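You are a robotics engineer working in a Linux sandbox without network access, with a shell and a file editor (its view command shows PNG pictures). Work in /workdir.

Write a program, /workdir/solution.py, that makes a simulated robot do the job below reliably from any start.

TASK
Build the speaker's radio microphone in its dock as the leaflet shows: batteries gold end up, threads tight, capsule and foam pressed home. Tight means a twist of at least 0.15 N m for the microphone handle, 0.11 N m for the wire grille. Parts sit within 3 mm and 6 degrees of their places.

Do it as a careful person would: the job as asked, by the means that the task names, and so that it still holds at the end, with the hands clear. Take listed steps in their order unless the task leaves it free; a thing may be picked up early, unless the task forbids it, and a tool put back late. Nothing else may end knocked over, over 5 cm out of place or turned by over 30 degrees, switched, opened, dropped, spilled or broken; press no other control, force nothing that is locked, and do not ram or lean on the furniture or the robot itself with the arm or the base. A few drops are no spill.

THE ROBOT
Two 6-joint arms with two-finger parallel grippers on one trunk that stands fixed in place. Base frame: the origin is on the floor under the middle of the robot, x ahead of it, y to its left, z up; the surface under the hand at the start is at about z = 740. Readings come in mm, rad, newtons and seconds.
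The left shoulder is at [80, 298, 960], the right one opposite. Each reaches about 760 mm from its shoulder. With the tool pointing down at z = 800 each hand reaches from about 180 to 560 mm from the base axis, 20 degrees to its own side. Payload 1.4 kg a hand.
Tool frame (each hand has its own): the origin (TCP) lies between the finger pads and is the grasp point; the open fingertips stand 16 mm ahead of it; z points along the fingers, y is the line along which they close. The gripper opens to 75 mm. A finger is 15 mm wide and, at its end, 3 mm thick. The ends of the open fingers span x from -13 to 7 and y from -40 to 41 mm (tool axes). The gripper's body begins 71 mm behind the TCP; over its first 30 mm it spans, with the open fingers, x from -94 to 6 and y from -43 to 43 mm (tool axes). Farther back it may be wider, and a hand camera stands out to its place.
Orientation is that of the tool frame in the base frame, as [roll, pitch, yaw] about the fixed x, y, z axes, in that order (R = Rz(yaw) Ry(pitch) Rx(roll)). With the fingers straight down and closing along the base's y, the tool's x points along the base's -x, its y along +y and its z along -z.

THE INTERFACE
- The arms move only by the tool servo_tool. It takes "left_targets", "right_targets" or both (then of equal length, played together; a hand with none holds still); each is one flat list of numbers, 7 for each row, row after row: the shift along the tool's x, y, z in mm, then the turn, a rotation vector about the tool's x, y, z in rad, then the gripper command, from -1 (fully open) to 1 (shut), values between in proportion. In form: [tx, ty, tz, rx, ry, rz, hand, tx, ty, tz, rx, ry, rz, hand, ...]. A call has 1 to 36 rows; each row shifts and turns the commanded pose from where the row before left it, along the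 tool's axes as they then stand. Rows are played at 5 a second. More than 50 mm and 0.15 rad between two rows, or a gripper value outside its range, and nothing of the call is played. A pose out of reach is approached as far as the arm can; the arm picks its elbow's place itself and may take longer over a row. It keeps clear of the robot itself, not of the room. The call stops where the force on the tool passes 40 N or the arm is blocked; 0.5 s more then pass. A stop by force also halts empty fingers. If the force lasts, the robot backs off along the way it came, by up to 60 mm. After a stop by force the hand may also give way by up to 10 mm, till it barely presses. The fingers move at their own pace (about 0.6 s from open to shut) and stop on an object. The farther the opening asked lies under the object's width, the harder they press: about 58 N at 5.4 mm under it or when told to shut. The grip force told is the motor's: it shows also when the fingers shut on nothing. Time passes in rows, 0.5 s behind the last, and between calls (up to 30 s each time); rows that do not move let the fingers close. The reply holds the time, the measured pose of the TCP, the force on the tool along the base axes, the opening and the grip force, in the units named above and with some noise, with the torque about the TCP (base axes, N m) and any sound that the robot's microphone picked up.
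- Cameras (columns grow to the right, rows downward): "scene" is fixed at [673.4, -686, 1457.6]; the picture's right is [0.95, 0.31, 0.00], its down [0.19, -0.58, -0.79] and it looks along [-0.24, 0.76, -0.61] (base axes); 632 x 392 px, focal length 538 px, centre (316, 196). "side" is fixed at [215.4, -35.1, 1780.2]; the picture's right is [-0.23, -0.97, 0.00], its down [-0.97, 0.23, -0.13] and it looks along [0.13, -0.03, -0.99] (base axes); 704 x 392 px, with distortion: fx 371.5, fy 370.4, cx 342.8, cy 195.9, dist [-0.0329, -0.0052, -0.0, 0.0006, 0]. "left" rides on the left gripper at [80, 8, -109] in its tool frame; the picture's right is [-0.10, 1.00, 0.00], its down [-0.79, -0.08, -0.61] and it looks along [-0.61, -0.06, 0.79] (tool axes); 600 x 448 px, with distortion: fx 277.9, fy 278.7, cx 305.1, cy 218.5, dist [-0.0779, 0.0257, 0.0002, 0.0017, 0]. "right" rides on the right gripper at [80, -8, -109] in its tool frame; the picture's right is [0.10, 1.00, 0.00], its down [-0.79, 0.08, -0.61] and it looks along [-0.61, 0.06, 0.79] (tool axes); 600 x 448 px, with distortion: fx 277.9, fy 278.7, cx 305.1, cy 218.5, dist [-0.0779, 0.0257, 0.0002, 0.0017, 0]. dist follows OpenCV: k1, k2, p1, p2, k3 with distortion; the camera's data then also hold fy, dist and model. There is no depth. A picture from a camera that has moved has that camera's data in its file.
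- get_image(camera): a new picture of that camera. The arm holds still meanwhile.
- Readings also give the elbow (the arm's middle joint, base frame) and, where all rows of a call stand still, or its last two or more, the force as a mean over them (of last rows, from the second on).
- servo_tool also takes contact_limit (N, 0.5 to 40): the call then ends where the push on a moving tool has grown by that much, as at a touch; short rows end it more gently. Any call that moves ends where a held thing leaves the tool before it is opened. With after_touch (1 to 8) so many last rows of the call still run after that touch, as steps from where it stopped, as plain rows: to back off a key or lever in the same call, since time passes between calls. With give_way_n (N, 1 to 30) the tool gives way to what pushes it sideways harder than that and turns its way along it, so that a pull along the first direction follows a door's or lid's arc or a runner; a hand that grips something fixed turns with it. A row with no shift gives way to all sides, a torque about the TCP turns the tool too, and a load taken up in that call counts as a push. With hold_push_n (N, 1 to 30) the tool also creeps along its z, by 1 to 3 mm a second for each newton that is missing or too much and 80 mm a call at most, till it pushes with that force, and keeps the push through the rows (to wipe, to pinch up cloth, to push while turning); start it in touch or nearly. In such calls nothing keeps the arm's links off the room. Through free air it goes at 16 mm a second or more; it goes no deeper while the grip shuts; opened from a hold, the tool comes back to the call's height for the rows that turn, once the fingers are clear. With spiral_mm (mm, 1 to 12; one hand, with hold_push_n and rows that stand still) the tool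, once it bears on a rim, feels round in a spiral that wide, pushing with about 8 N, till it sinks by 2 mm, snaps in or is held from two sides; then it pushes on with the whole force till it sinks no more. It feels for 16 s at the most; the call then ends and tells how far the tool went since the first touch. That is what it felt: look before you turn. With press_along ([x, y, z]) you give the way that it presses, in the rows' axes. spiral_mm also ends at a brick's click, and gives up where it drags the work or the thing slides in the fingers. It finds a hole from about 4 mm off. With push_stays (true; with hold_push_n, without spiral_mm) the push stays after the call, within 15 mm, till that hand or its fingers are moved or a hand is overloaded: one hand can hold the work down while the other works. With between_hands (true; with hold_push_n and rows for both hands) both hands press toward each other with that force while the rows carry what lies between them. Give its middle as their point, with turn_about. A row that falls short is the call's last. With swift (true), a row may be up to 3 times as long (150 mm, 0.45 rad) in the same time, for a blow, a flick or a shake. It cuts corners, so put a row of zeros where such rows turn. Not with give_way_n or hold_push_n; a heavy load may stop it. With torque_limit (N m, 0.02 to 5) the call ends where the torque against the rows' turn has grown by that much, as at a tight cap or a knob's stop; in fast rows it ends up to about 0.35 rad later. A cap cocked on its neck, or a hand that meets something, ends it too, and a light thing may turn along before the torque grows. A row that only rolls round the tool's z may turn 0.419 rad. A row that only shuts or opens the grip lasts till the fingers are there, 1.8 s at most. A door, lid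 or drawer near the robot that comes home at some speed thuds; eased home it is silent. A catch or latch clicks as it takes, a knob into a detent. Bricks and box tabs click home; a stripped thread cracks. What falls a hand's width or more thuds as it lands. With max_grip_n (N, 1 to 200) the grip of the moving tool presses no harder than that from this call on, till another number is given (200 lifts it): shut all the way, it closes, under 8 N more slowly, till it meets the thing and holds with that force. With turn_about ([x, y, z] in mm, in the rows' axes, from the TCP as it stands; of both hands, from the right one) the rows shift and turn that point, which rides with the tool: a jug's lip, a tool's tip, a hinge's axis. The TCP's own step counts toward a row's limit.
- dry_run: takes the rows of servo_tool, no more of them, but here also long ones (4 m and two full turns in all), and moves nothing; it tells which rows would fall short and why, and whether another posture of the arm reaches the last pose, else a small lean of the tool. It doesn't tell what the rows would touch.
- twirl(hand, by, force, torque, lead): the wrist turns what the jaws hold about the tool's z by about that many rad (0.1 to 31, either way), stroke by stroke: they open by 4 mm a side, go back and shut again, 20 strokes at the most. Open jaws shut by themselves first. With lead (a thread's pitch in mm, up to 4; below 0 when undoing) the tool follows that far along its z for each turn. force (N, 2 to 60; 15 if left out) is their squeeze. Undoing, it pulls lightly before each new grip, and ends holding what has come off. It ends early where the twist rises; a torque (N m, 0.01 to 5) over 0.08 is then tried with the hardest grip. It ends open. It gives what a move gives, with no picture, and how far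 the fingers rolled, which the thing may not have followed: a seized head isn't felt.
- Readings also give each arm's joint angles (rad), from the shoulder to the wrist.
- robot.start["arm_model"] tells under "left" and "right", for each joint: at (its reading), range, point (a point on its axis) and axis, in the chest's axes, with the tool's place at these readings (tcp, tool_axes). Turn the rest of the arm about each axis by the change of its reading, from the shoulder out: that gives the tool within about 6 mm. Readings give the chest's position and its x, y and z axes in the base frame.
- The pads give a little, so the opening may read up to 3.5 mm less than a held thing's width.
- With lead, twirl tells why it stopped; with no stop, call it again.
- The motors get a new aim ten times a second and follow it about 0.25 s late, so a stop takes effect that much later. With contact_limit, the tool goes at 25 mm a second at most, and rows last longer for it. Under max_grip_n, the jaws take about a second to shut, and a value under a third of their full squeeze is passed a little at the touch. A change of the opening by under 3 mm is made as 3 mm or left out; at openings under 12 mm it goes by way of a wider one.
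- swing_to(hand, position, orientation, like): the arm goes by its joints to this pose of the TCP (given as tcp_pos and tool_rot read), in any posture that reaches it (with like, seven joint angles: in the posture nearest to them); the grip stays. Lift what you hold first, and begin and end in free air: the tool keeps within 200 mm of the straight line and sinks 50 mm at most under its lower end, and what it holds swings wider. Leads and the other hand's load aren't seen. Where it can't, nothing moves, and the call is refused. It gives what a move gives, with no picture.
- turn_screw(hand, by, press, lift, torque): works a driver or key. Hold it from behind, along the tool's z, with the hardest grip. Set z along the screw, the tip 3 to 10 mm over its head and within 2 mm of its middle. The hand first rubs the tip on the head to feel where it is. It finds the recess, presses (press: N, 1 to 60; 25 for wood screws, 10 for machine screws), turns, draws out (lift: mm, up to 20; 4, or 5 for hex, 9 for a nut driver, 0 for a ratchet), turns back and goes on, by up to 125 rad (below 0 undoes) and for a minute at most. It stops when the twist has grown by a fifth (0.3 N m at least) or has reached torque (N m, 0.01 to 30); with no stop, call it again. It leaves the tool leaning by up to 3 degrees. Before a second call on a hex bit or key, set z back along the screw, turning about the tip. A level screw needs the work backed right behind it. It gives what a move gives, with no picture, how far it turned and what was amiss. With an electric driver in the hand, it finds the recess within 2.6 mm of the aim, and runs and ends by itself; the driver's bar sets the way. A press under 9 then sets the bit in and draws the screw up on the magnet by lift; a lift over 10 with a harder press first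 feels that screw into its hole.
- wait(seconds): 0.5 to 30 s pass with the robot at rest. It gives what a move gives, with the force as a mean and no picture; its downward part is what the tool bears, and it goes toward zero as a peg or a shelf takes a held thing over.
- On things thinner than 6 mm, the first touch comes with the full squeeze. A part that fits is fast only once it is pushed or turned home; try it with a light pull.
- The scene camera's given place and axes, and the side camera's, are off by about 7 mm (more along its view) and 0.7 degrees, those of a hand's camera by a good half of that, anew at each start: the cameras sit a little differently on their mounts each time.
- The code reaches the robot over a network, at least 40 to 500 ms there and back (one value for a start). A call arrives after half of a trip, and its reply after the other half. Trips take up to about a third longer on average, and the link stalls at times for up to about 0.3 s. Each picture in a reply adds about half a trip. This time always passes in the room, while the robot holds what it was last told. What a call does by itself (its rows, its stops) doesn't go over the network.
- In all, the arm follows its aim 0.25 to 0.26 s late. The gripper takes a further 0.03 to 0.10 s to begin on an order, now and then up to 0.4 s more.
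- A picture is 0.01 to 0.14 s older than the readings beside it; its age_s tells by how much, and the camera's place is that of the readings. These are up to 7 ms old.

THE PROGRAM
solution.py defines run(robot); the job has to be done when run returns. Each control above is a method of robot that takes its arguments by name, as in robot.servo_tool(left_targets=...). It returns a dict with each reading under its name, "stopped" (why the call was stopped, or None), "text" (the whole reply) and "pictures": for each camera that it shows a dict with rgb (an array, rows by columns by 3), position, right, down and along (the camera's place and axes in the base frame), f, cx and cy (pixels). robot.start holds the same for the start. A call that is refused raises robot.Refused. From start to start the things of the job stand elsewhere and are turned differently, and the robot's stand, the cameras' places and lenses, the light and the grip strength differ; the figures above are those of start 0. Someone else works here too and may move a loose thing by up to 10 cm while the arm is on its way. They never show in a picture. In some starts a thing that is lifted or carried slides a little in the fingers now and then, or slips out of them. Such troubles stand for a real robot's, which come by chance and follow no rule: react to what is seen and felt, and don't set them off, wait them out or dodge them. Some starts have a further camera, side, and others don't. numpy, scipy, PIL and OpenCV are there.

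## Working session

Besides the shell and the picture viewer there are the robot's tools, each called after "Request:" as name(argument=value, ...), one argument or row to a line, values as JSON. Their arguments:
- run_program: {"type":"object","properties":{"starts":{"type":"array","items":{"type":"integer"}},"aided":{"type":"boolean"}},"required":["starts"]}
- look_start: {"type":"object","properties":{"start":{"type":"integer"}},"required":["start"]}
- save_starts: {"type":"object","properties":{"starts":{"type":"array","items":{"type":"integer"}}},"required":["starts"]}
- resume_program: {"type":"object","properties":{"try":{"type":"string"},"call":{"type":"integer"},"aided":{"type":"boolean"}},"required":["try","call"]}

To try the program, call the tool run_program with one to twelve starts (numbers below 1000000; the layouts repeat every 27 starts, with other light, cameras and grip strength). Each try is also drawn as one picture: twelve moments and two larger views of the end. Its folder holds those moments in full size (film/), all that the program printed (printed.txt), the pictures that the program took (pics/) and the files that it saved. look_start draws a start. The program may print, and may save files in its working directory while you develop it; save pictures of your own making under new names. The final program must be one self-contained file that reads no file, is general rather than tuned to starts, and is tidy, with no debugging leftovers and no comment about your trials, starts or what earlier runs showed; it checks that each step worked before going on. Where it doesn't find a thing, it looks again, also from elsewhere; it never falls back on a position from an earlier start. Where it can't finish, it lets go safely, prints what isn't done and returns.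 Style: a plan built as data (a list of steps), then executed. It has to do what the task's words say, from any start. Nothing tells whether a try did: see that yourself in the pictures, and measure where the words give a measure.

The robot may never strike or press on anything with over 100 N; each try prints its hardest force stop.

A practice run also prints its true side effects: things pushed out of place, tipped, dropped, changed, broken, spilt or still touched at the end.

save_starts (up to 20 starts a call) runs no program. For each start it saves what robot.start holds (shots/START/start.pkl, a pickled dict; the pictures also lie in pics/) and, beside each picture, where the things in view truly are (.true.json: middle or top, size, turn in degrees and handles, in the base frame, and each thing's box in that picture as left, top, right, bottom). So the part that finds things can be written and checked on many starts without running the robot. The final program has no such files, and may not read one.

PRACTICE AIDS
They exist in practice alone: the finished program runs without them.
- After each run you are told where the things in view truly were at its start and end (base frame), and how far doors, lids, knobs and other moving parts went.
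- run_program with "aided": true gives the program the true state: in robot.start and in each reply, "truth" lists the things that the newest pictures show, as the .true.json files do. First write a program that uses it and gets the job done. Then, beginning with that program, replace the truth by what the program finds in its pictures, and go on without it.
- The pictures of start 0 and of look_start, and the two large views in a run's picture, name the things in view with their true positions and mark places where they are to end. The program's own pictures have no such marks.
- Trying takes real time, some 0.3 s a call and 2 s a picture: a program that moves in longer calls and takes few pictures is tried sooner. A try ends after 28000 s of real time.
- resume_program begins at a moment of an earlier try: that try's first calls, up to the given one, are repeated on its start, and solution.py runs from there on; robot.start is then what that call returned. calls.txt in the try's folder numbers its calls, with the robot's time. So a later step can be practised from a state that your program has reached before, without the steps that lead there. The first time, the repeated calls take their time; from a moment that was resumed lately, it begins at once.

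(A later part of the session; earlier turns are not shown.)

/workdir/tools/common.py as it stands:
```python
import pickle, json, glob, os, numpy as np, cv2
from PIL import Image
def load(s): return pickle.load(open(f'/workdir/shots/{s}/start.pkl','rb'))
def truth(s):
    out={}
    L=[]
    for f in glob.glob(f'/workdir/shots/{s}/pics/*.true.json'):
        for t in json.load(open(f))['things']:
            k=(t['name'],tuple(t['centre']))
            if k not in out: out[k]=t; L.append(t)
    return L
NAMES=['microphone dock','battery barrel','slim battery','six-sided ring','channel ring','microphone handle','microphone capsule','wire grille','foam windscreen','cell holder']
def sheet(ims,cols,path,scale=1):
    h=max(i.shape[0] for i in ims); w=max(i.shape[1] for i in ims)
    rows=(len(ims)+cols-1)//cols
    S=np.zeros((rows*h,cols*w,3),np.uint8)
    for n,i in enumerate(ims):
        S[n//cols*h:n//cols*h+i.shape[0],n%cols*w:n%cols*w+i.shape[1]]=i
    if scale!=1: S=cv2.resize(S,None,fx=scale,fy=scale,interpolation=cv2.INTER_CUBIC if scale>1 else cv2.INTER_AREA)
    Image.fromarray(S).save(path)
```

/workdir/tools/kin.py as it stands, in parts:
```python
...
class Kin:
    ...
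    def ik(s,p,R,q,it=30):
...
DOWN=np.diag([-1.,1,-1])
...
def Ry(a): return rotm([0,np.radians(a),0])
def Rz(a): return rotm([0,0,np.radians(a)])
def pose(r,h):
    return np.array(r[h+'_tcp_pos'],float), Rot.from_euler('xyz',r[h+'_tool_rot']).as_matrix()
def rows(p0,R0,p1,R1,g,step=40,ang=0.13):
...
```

```bash
cd /workdir
cat > tools/exp.py <<'E'
import sys,os,pickle
sys.path.insert(0,'/workdir/tools')
from kin import *
np.set_printoptions(precision=1,suppress=True,linewidth=170)
class X:
    def __init__(s,robot):
        s.robot=robot; s.r=robot.start; s.log=[]; s.g={'left':-1,'right':-1}
        m=robot.start.get('arm_model') or pickle.load(open('/workdir/shots/0/start.pkl','rb'))['arm_model']
        s.K={h:Kin(m[h]) for h in s.g}
        s.T={}
        s.note(robot.start)
    def note(s,r):
        t=r.get('truth') or []
        for n in set(x['name'] for x in t): s.T[n]=[x for x in t if x['name']==n]
    def c(s,n,i=0): return np.array(s.T[n][i]['centre'],float)
    def q(s,h): return np.array(s.r[h+'_joint angles'])[J]
    def servo(s,h,rw,**k):
        while rw:
            s.r=s.robot.servo_tool(**{h+'_targets':rw[:252]},**k); rw=rw[252:]
            if s.r['stopped']: print('stopped',s.r['stopped']); break
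        return s.r
    def ok(s,h,p,R):
        K=s.K[h]; q,e=K.ik(np.array(p,float),R,s.q(h),60)
        return e<0.1 and (q>K.rng[:,0]+0.02).all() and (q<K.rng[:,1]-0.02).all()
    def go(s,h,p,R,step=40,fine=0,**k):
        p=np.array(p,float)
        if not s.ok(h,p,R): print('UNREACHABLE',h,p); return None
        for i in range(1+fine):
            s.servo(h,rows(*pose(s.r,h),p,R,s.g[h],step),**k)
            if s.r['stopped'] or np.linalg.norm(pose(s.r,h)[0]-p)<0.8: break
        return s.r
    def grip(s,h,g,**k):
        s.g[h]=g; s.servo(h,[0,0,0,0,0,0,g]*2,**k); print('grip',s.r[h+'_gripper_width'],s.r[h+'_grip_force'])
    def pic(s,cam,tag=''):
        r=s.robot.get_image(camera=cam); s.note(r)
        s.log.append(dict(cam=cam,tag=tag,pic=r['pictures'][cam],r={k:v for k,v in s.r.items() if k!='pictures'},truth=r.get('truth')))
        return r['pictures'][cam]
    def save(s): pickle.dump(s.log,open('log.pkl','wb'))
    def radial(s,h,p): return np.degrees(np.arctan2(p[1]-(300 if h=='left' else -300),p[0]-60))
    def show(s,*names):
        for n in names:
            for t in s.T[n]: print('  ',n,t['centre'],t['yaw'],t['tilt'],t['foot_top_z'])
E
cat > solution.py <<'E'
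import sys
sys.path.insert(0,'/workdir/tools')
from exp import *
def run(robot):
    x=X(robot)
    def up(h):
        p,R=pose(x.r,h); p[2]=max(p[2],900); x.go(h,p,R)
    def views(h,n,i=0,yaws=(0,),low=True):
        t=x.T[n][i]; c=x.c(n,i); top=t['foot_top_z'][1]
        a=x.radial(h,c); r=np.hypot(c[0]-60,c[1]-(300 if h=='left' else -300))
        for dy in yaws:
          for tilt,off,dz in ((0,[45,0,0],45),(40,[10,0,45],35)):
            R=Rz(a+dy)@Ry(-tilt)@DOWN
            p=c-R@np.array(off,float); p[2]=max(top+dz,800 if tilt==0 else 850)
            if not x.ok(h,p,R): print('skip',n,tilt); continue
            x.go(h,[p[0],p[1],max(p[2],900)],R) if x.ok(h,[p[0],p[1],900],R) else None
            x.go(h,p,R); x.pic(h,n); up(h)
    views('left','microphone handle',yaws=(0,-70,80))
    views('left','microphone dock',yaws=(0,-40))
    views('left','wire grille',yaws=(0,40))
    views('left','six-sided ring',yaws=(0,50))
    views('left','battery barrel',yaws=(0,50))
    for y in (110,20):
        for z in (900,1000):
            x.go('left',[600,y+20,z],Rz(-15)@Ry(-75)@DOWN); x.pic('left','leaflet')
    x.go('left',[300,330,980],DOWN)
    views('right','foam windscreen',yaws=(0,))
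    views('right','slim battery',0,yaws=(0,))
    views('right','microphone capsule',yaws=(0,60,-50))
    views('right','channel ring',yaws=(0,))
    for y in (-60,):
        for z in (900,1000):
            x.go('right',[600,y-20,z],Rz(15)@Ry(-75)@DOWN); x.pic('right','leaflet')
    x.go('right',[300,-330,980],DOWN)
    x.pic('scene'); x.pic('side')
    x.save()
E
```

```text
(no output)
```

Request:
run_program(
  starts=[0],
  aided=true,
)

```text
start 0: the program ran to its end; ended at 140 s after 112 calls; force stops 0; side effects: none; picture: runs/005_start0/film.png
truly, at the start (base frame, mm): microphone dock middle [540.0, 181.0, 755.0], turned -76.0 degrees; battery barrel middle [540.0, 29.0, 778.0], turned 96.0 degrees; slim battery middle [343.0, -102.0, 765.0], turned -70.0 degrees; slim battery middle [450.0, 1.0, 765.0], turned -135.0 degrees; six-sided ring middle [479.0, 61.0, 744.0], turned -8.0 degrees; channel ring middle [532.0, -68.0, 744.0], turned -72.0 degrees; microphone handle middle [303.0, 207.0, 760.0], turned -19.0 degrees; microphone capsule middle [517.0, -128.0, 751.0], turned -98.0 degrees; wire grille middle [310.0, 60.0, 766.0], turned -78.0 degrees; foam windscreen middle [322.0, -190.0, 763.0], turned -180.0 degrees; folded blue t-shirt middle [389.0, -437.0, 769.0], turned -89.0 degrees; folded blue t-shirt middle [385.0, -435.0, 749.0], turned -91.0 degrees; cell holder middle [398.0, 213.0, 753.0], turned -90.0 degrees; pizza box inner wall middle [426.0, 468.0, 741.0], turned to 0.0 degrees (shut 90.0, open 0.0); pizza box wall top middle [426.0, 496.0, 741.0], turned to -0.0 degrees (shut 90.0, open 0.0); pizza box left front ear middle [315.0, 524.0, 741.0], turned to -0.0 degrees (shut 90.0, open 0.0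)
truly, at the end (base frame, mm): microphone dock middle [540.0, 181.0, 755.0], turned -76.0 degrees; battery barrel middle [540.0, 29.0, 778.0], turned 96.0 degrees; slim battery middle [343.0, -102.0, 765.0], turned -70.0 degrees; slim battery middle [450.0, 1.0, 765.0], turned -135.0 degrees; six-sided ring middle [479.0, 61.0, 744.0], turned -8.0 degrees; channel ring middle [532.0, -68.0, 744.0], turned -72.0 degrees; microphone handle middle [303.0, 207.0, 760.0], turned -19.0 degrees; microphone capsule middle [517.0, -128.0, 751.0], turned -98.0 degrees; wire grille middle [310.0, 60.0, 766.0], turned -78.0 degrees; foam windscreen middle [322.0, -190.0, 763.0], turned -180.0 degrees; folded blue t-shirt middle [389.0, -437.0, 769.0], turned -89.0 degrees; folded blue t-shirt middle [385.0, -435.0, 749.0], turned -91.0 degrees; cell holder middle [398.0, 213.0, 753.0], turned -90.0 degrees; pizza box inner wall middle [426.0, 468.0, 741.0], turned to 0.0 degrees (shut 90.0, open 0.0); pizza box left front ear middle [315.0, 524.0, 741.0], turned to -0.0 degrees (shut 90.0, open 0.0); pizza box wall top middle [426.0, 496.0, 741.0], turned to -0.0 degrees (shut 90.0, open 0.0)
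truly, parts that move: pizza box inner wall turns from 90 (shut) to 0 (open) degrees: 0 at the start, 0 to 0 on the way, 0 at the end; pizza box wall top turns from 90 (shut) to 0 (open) degrees: -0 at the start, -0 to -0 on the way, -0 at the end; pizza box left front ear turns from 90 (shut) to 0 (open) degrees: -0 at the start, -0 to -0 on the way, -0 at the end; pizza box front wall turns from 90 (shut) to 0 (open) degrees: -0 at the start, -0 to -0 on the way, -0 at the end
skip microphone dock 0
skip microphone dock 0
skip six-sided ring 0
skip six-sided ring 0
skip battery barrel 0
skip battery barrel 0
skip microphone capsule 0
skip microphone capsule 0
skip microphone capsule 0
skip channel ring 0
```

```bash
cd /workdir; cat > tools/crops.py <<'E'
import sys,pickle; sys.path.insert(0,'/workdir/tools')
from common import *
def crops(run,sel,out,half=70,scale=3,cols=4):
    L=pickle.load(open(f'/workdir/runs/{run}/log.pkl','rb')); ims=[]
    for i,e in enumerate(L):
        if e['tag'] not in sel: continue
        ts=[t for t in e['truth'] if t['name']==e['tag'] and 'box' in t]
        if not ts: continue
        t=max(ts,key=lambda t:(t['box'][2]-t['box'][0])*(t['box'][3]-t['box'][1])); b=t['box']
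        cx,cy=(b[0]+b[2])//2,(b[1]+b[3])//2; hf=int(max(b[2]-b[0],b[3]-b[1])*0.6)+4
        im=np.pad(e['pic']['rgb'],((200,200),(200,200),(0,0)))[cy+200-hf:cy+200+hf,cx+200-hf:cx+200+hf][::-1,::-1]
        im=(255*(im/255.)**0.65).astype(np.uint8)
        im=cv2.resize(im,(380,380),interpolation=cv2.INTER_CUBIC); cv2.putText(im,f'{i} {2*hf}px',(2,14),0,0.5,(255,255,0))
        ims.append(im)
    sheet(ims,cols,out)
E
python3 -c "
import sys; sys.path.insert(0,'tools')
from crops import *
crops('005_start0',['microphone handle','microphone dock','wire grille','battery barrel','six-sided ring'],'view/a.png')
crops('005_start0',['foam windscreen','slim battery','microphone capsule','channel ring'],'view/b.png')
L=pickle.load(open('runs/005_start0/log.pkl','rb'))
sheet([e['pic']['rgb'][::-1,::-1][130:] for e in L if e['tag']=='leaflet'],2,'view/c.png',1.5)
"
```

```text
Traceback (most recent call last):
  File "<string>", line 4, in <module>
    crops('005_start0',['microphone handle','microphone dock','wire grille','battery barrel','six-sided ring'],'view/a.png')
    ~~~~~^^^^^^^^^^^^^^^^^^^^^^^^^^^^^^^^^^^^^^^^^^^^^^^^^^^^^^^^^^^^^^^^^^^^^^^^^^^^^^^^^^^^^^^^^^^^^^^^^^^^^^^^^^^^^^^^^^^
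  File "/workdir/tools/crops.py", line 15, in crops
    sheet(ims,cols,out)
    ~~~~~^^^^^^^^^^^^^^
  File "/workdir/tools/common.py", line 14, in sheet
    h=max(i.shape[0] for i in ims); w=max(i.shape[1] for i in ims)
ValueError: max() iterable argument is empty
```

View /workdir/view/a.png

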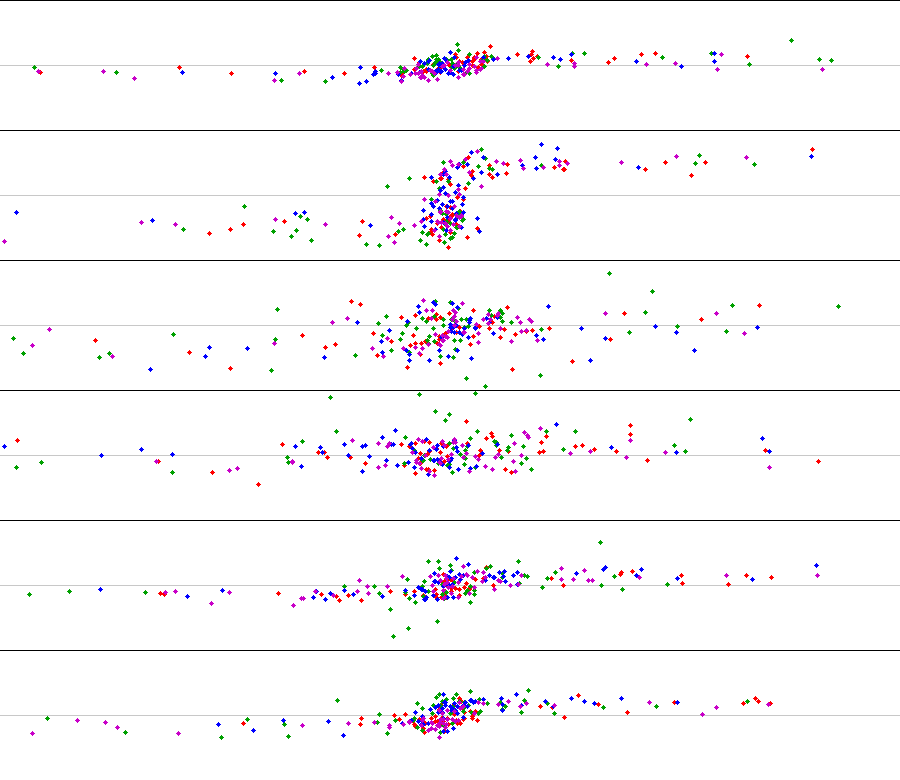

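View /workdir/view/b.png

```text
The path /workdir/view/b.png does not exist. Please provide a valid path.
```

View /workdir/view/c.png

```text
The path /workdir/view/c.png does not exist. Please provide a valid path.
```

```bash
cd /workdir; cat > tools/crops.py <<'E'
import sys,pickle; sys.path.insert(0,'/workdir/tools')
from common import *
def proj(c,P):
    R=np.array([c['right'],c['down'],c['along']]); X=(np.atleast_2d(P)-c['position'])@R.T
    x,y=X[:,0]/X[:,2],X[:,1]/X[:,2]
    if 'dist' in c:
        k1,k2,p1,p2,k3=c['dist']; r=x*x+y*y; d=1+r*(k1+r*k2)
        x,y=x*d+2*p1*x*y+p2*(r+2*x*x),y*d+p1*(r+2*y*y)+2*p2*x*y
    return np.c_[c['f']*x+c['cx'],c.get('fy',c['f'])*y+c['cy']],X[:,2]
def crops(run,sel,out,cols=4,size=380):
    L=pickle.load(open(f'/workdir/runs/{run}/log.pkl','rb')); ims=[]
    for i,e in enumerate(L):
        if e['tag'] not in sel: continue
        ts=[t for t in e['truth'] if t['name']==e['tag']]
        if not ts: continue
        t=min(ts,key=lambda t:np.linalg.norm(t['centre']-e['pic']['position']))
        uv,z=proj(e['pic'],t['centre']); cx,cy=uv[0].astype(int); hf=int(max(t['size'])*0.6*e['pic']['f']/z[0])+18
        im=np.pad(e['pic']['rgb'],((200,200),(200,200),(0,0)))[cy+200-hf:cy+200+hf,cx+200-hf:cx+200+hf][::-1,::-1]
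        im=(255*(im/255.)**0.65).astype(np.uint8)
        im=cv2.resize(im,(size,size),interpolation=cv2.INTER_CUBIC); cv2.putText(im,f'{i} {2*hf}px',(2,14),0,0.5,(255,255,0))
        ims.append(im)
    sheet(ims,cols,out)
E
ls runs/005_start0/pics | head -12; python3 -c "
import sys; sys.path.insert(0,'tools')
from crops import *
crops('005_start0',['microphone handle','microphone dock','wire grille','battery barrel','six-sided ring'],'view/a.png')
crops('005_start0',['foam windscreen','slim battery','microphone capsule','channel ring'],'view/b.png')
L=pickle.load(open('runs/005_start0/log.pkl','rb'))
sheet([e['pic']['rgb'][::-1,::-1][130:] for e in L if e['tag']=='leaflet'],2,'view/c.png',1.5)
" && echo ok
```

```text
000_left.json
000_left.png
000_right.json
000_right.png
000_scene.json
000_scene.png
000_side.json
000_side.png
003_left.json
003_left.png
008_left.json
008_left.png
ok
```

View /workdir/view/a.png

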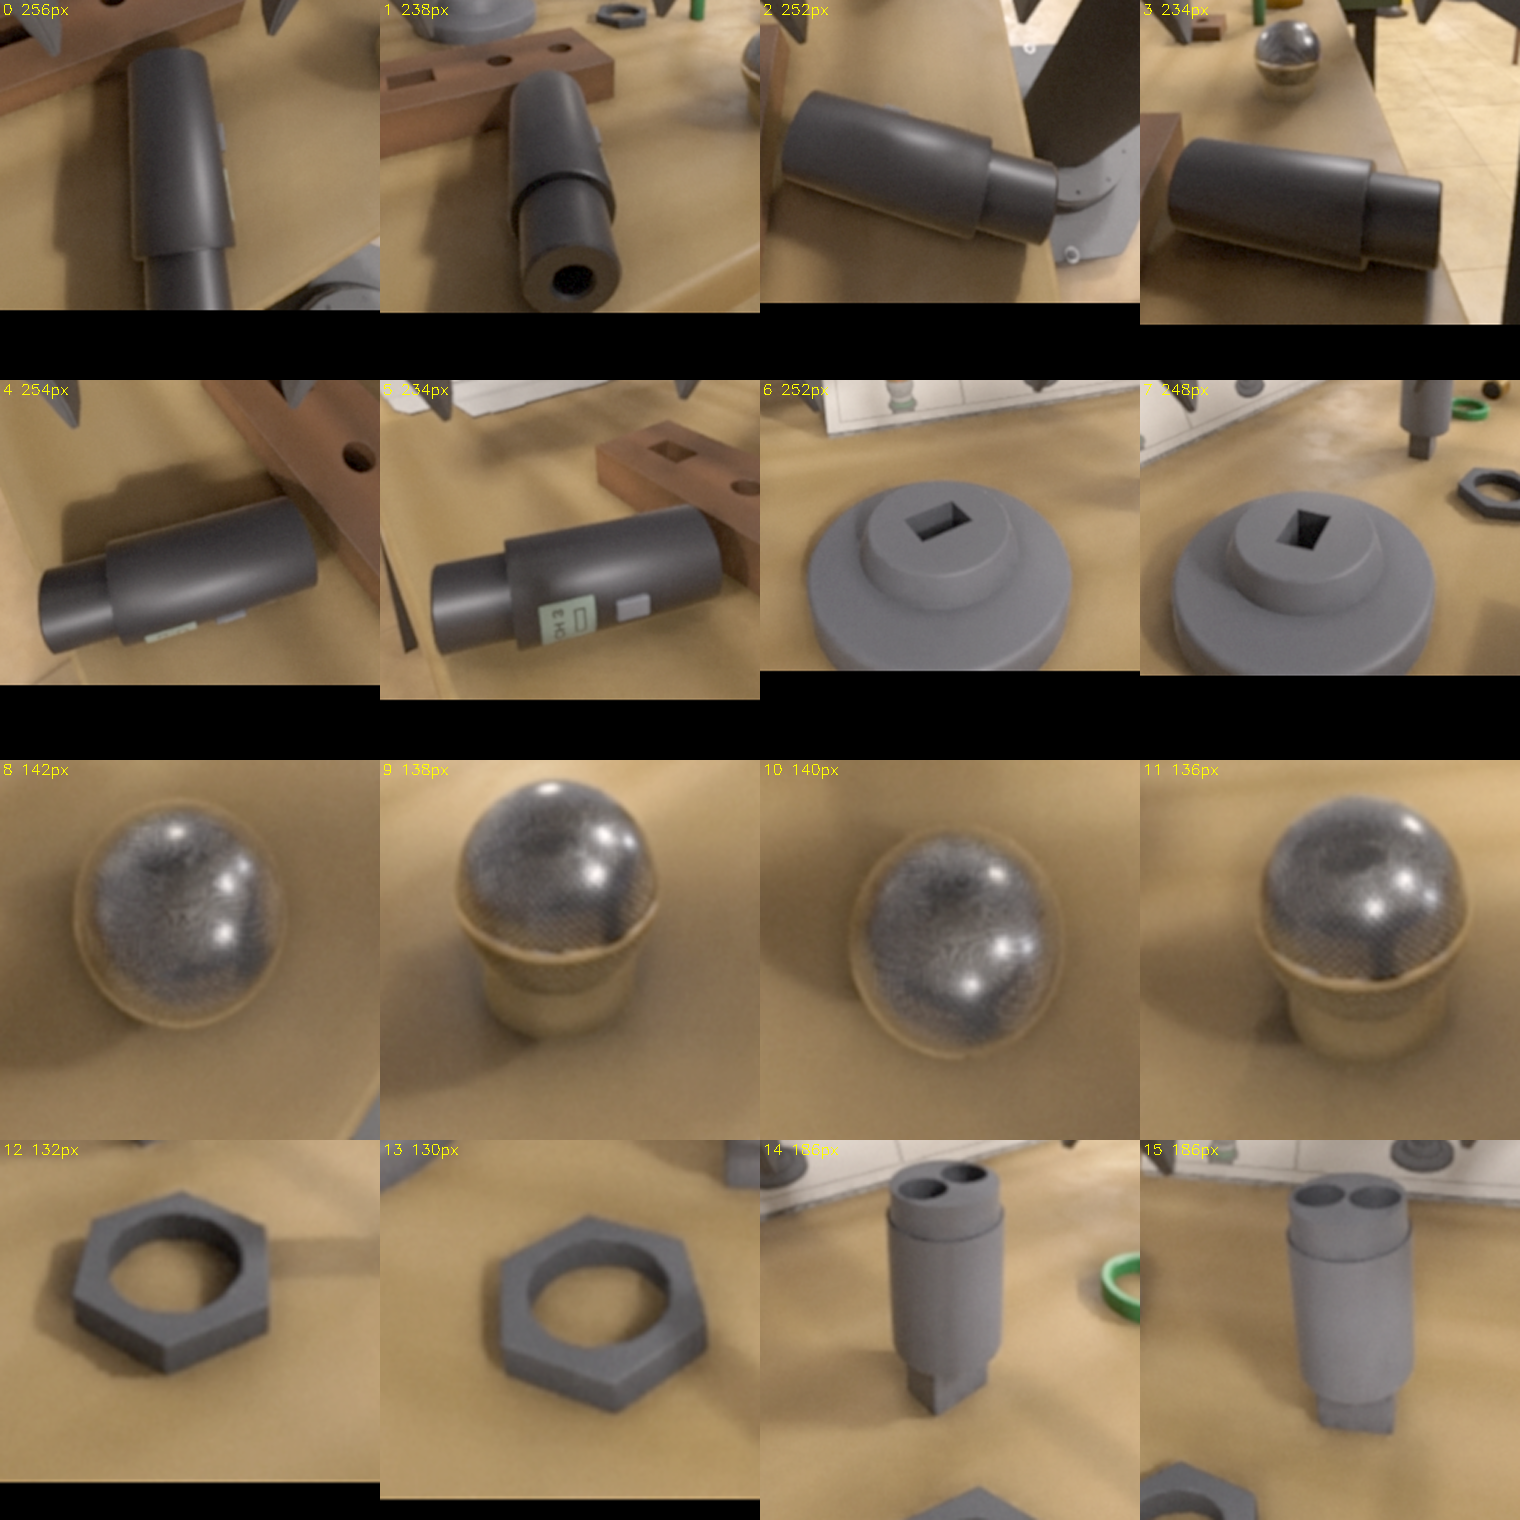

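View /workdir/view/b.png

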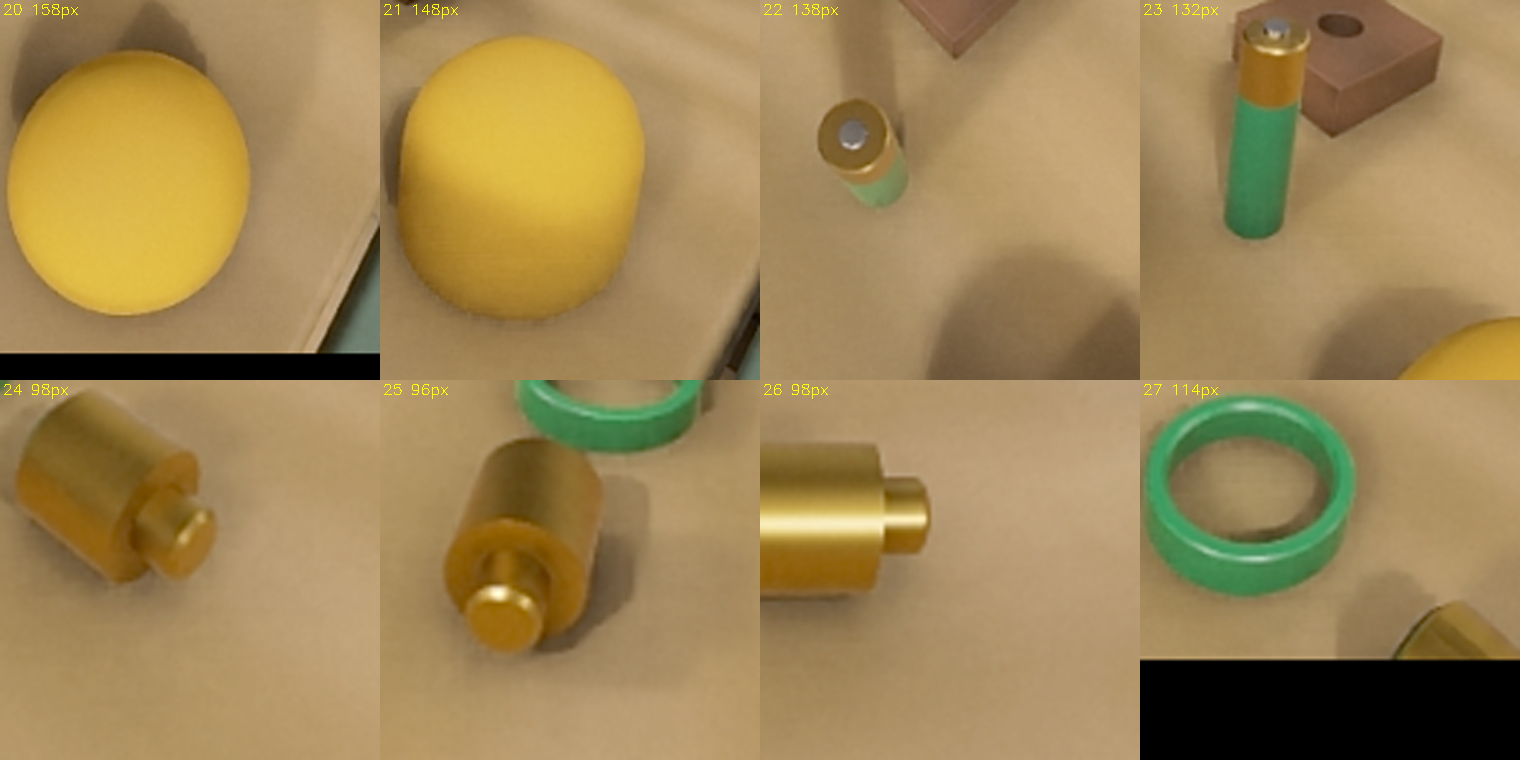

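View /workdir/view/c.png

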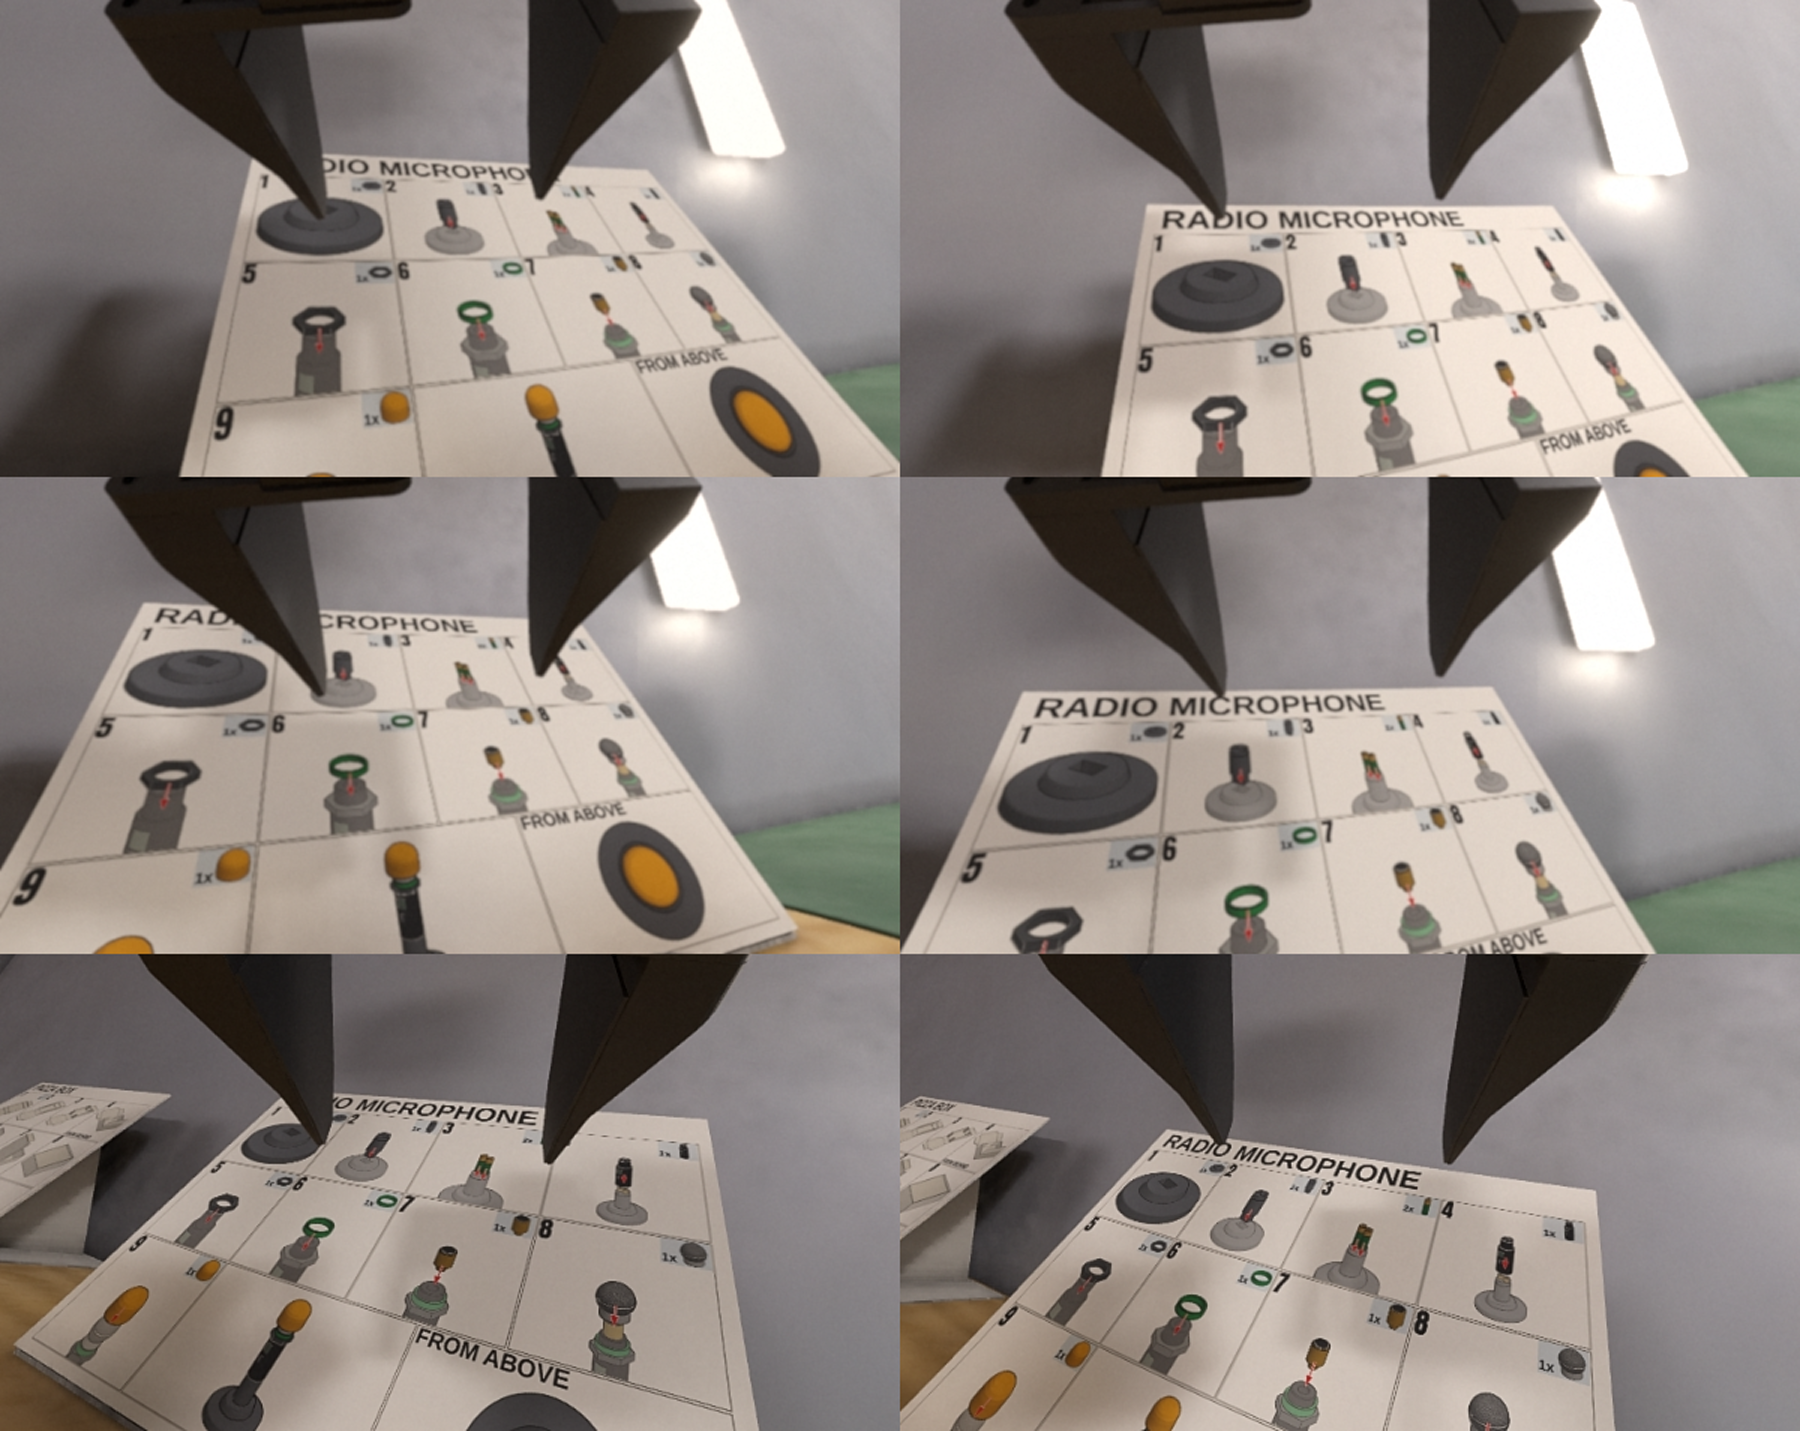

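```bash
cd /workdir
python3 -c "
import sys; sys.path.insert(0,'tools')
from crops import *; from kin import *
np.set_printoptions(precision=2,suppress=True,linewidth=170)
L=pickle.load(open('runs/005_start0/log.pkl','rb'))
for e in L[:28:2]:
    h=e['cam']; p,R=pose(e['r'],h); c=e['pic']
    Rc=np.array([c['right'],c['down'],c['along']]).T
    print(h,R.T@(c['position']-p),np.degrees(Rot.from_matrix(R.T@Rc).as_rotvec()),e['r'][h+'_joint angles'])
print([t for t in L[-1]['truth']+L[-2]['truth']+L[22]['truth'] if 'holder' in t['name'] or 'leaf' in t['name']])
print([t for s in (24,) for t in truth(s) if 'holder' in t['name'] or 'leaf' in t['name']])
ims=[e['pic']['rgb'] for e in (L[9],L[21])]
sheet(ims,2,'view/a.png',1.5)
"
```

```text
left [  78.75    6.96 -109.62] [-28.41 -31.17  91.72] [0.361, 0.443, 0.0, 1.923, 0.766, 1.569, -0.01]
left [  78.87    9.   -108.69] [-28.15 -31.49  91.71] [0.649, 0.29, 0.0, 2.117, 0.721, 1.576, -0.935]
left [  80.71    6.4  -109.32] [-28.52 -31.23  91.61] [0.056, 0.255, 0.0, 2.175, 0.7, 1.569, 1.091]
left [  79.19    6.61 -108.48] [-28.46 -31.27  91.75] [0.243, 0.473, 0.0, 1.881, 0.086, 1.569, -0.003]
left [  79.13    7.4  -108.69] [-28.44 -31.33  91.75] [0.763, 0.728, 0.0, 1.389, 1.012, 1.573, -0.007]
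left [  79.47    6.52 -109.41] [-28.45 -31.24  91.67] [0.627, 0.667, 0.0, 1.491, 0.979, 1.566, 0.559]
left [  79.11    7.47 -108.73] [-28.47 -31.27  91.78] [0.518, 0.426, 0.0, 1.948, 0.066, 1.567, 0.002]
left [  78.65    7.29 -108.61] [-28.48 -31.16  91.74] [0.513, 0.653, 0.0, 1.573, 0.216, 1.574, 0.003]
left [  80.45    6.44 -108.45] [-28.38 -31.2   91.82] [0.328, 0.539, 0.0, 1.995, -0.738, 1.642, 0.019]
left [  79.8     5.73 -108.08] [-28.44 -31.39  91.76] [0.508, 0.658, 0.0, 1.819, -0.642, 1.812, 0.056]
right [  79.65   -7.92 -108.68] [-30.63 -27.64  81.01] [0.398, 0.52, 0.0, 1.761, 0.848, 1.569, -0.002]
right [  79.7    -7.23 -108.23] [-30.57 -27.66  81.03] [0.611, 0.721, 0.0, 1.417, 0.995, 1.567, -0.002]
right [  80.19   -7.73 -108.34] [-30.55 -27.63  81.05] [0.363, 0.445, 0.0, 1.913, 0.084, 1.574, 0.003]
right [  80.35   -7.44 -108.45] [-30.63 -27.61  81.07] [0.531, 0.627, 0.0, 1.58, 0.538, 2.164, 0.923]
[{'name': 'cell holder', 'centre': [398.0, 213.0, 753.0], 'size': [150.0, 60.0, 26.0], 'yaw': -90.0, 'tilt': 0, 'foot_top_z': [740.0, 766.0]}, {'name': 'cell holder', 'centre': [398.0, 213.0, 753.0], 'size': [150.0, 60.0, 26.0], 'yaw': -90.0, 'tilt': 0, 'foot_top_z': [740.0, 766.0]}, {'name': 'capsule holder', 'centre': [398.0, -72.0, 748.0], 'size': [44.0, 44.0, 16.0], 'yaw': -90.0, 'tilt': 0, 'foot_top_z': [740.0, 756.0]}, {'name': 'cell holder', 'centre': [398.0, 213.0, 753.0], 'size': [150.0, 60.0, 26.0], 'yaw': -90.0, 'tilt': 0, 'foot_top_z': [740.0, 766.0]}]
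[{'name': 'capsule holder', 'centre': [298.0, -122.0, 748.0], 'size': [44.0, 44.0, 16.0], 'yaw': -90.0, 'tilt': 0, 'foot_top_z': [740.0, 756.0], 'box': [306, 161, 332, 182]}, {'name': 'cell holder', 'centre': [298.0, 163.0, 753.0], 'size': [150.0, 60.0, 26.0], 'yaw': -90.0, 'tilt': 0, 'foot_top_z': [740.0, 766.0], 'box': [356, 217, 424, 287]}, {'name': 'leaflet', 'centre': [703.0, 81.0, 873.0], 'size': [420.0, 193.0, 265.0], 'yaw': -95.0, 'tilt': 0, 'foot_top_z': [740.0, 1005.0], 'box': [76, 142, 266, 401]}]
```

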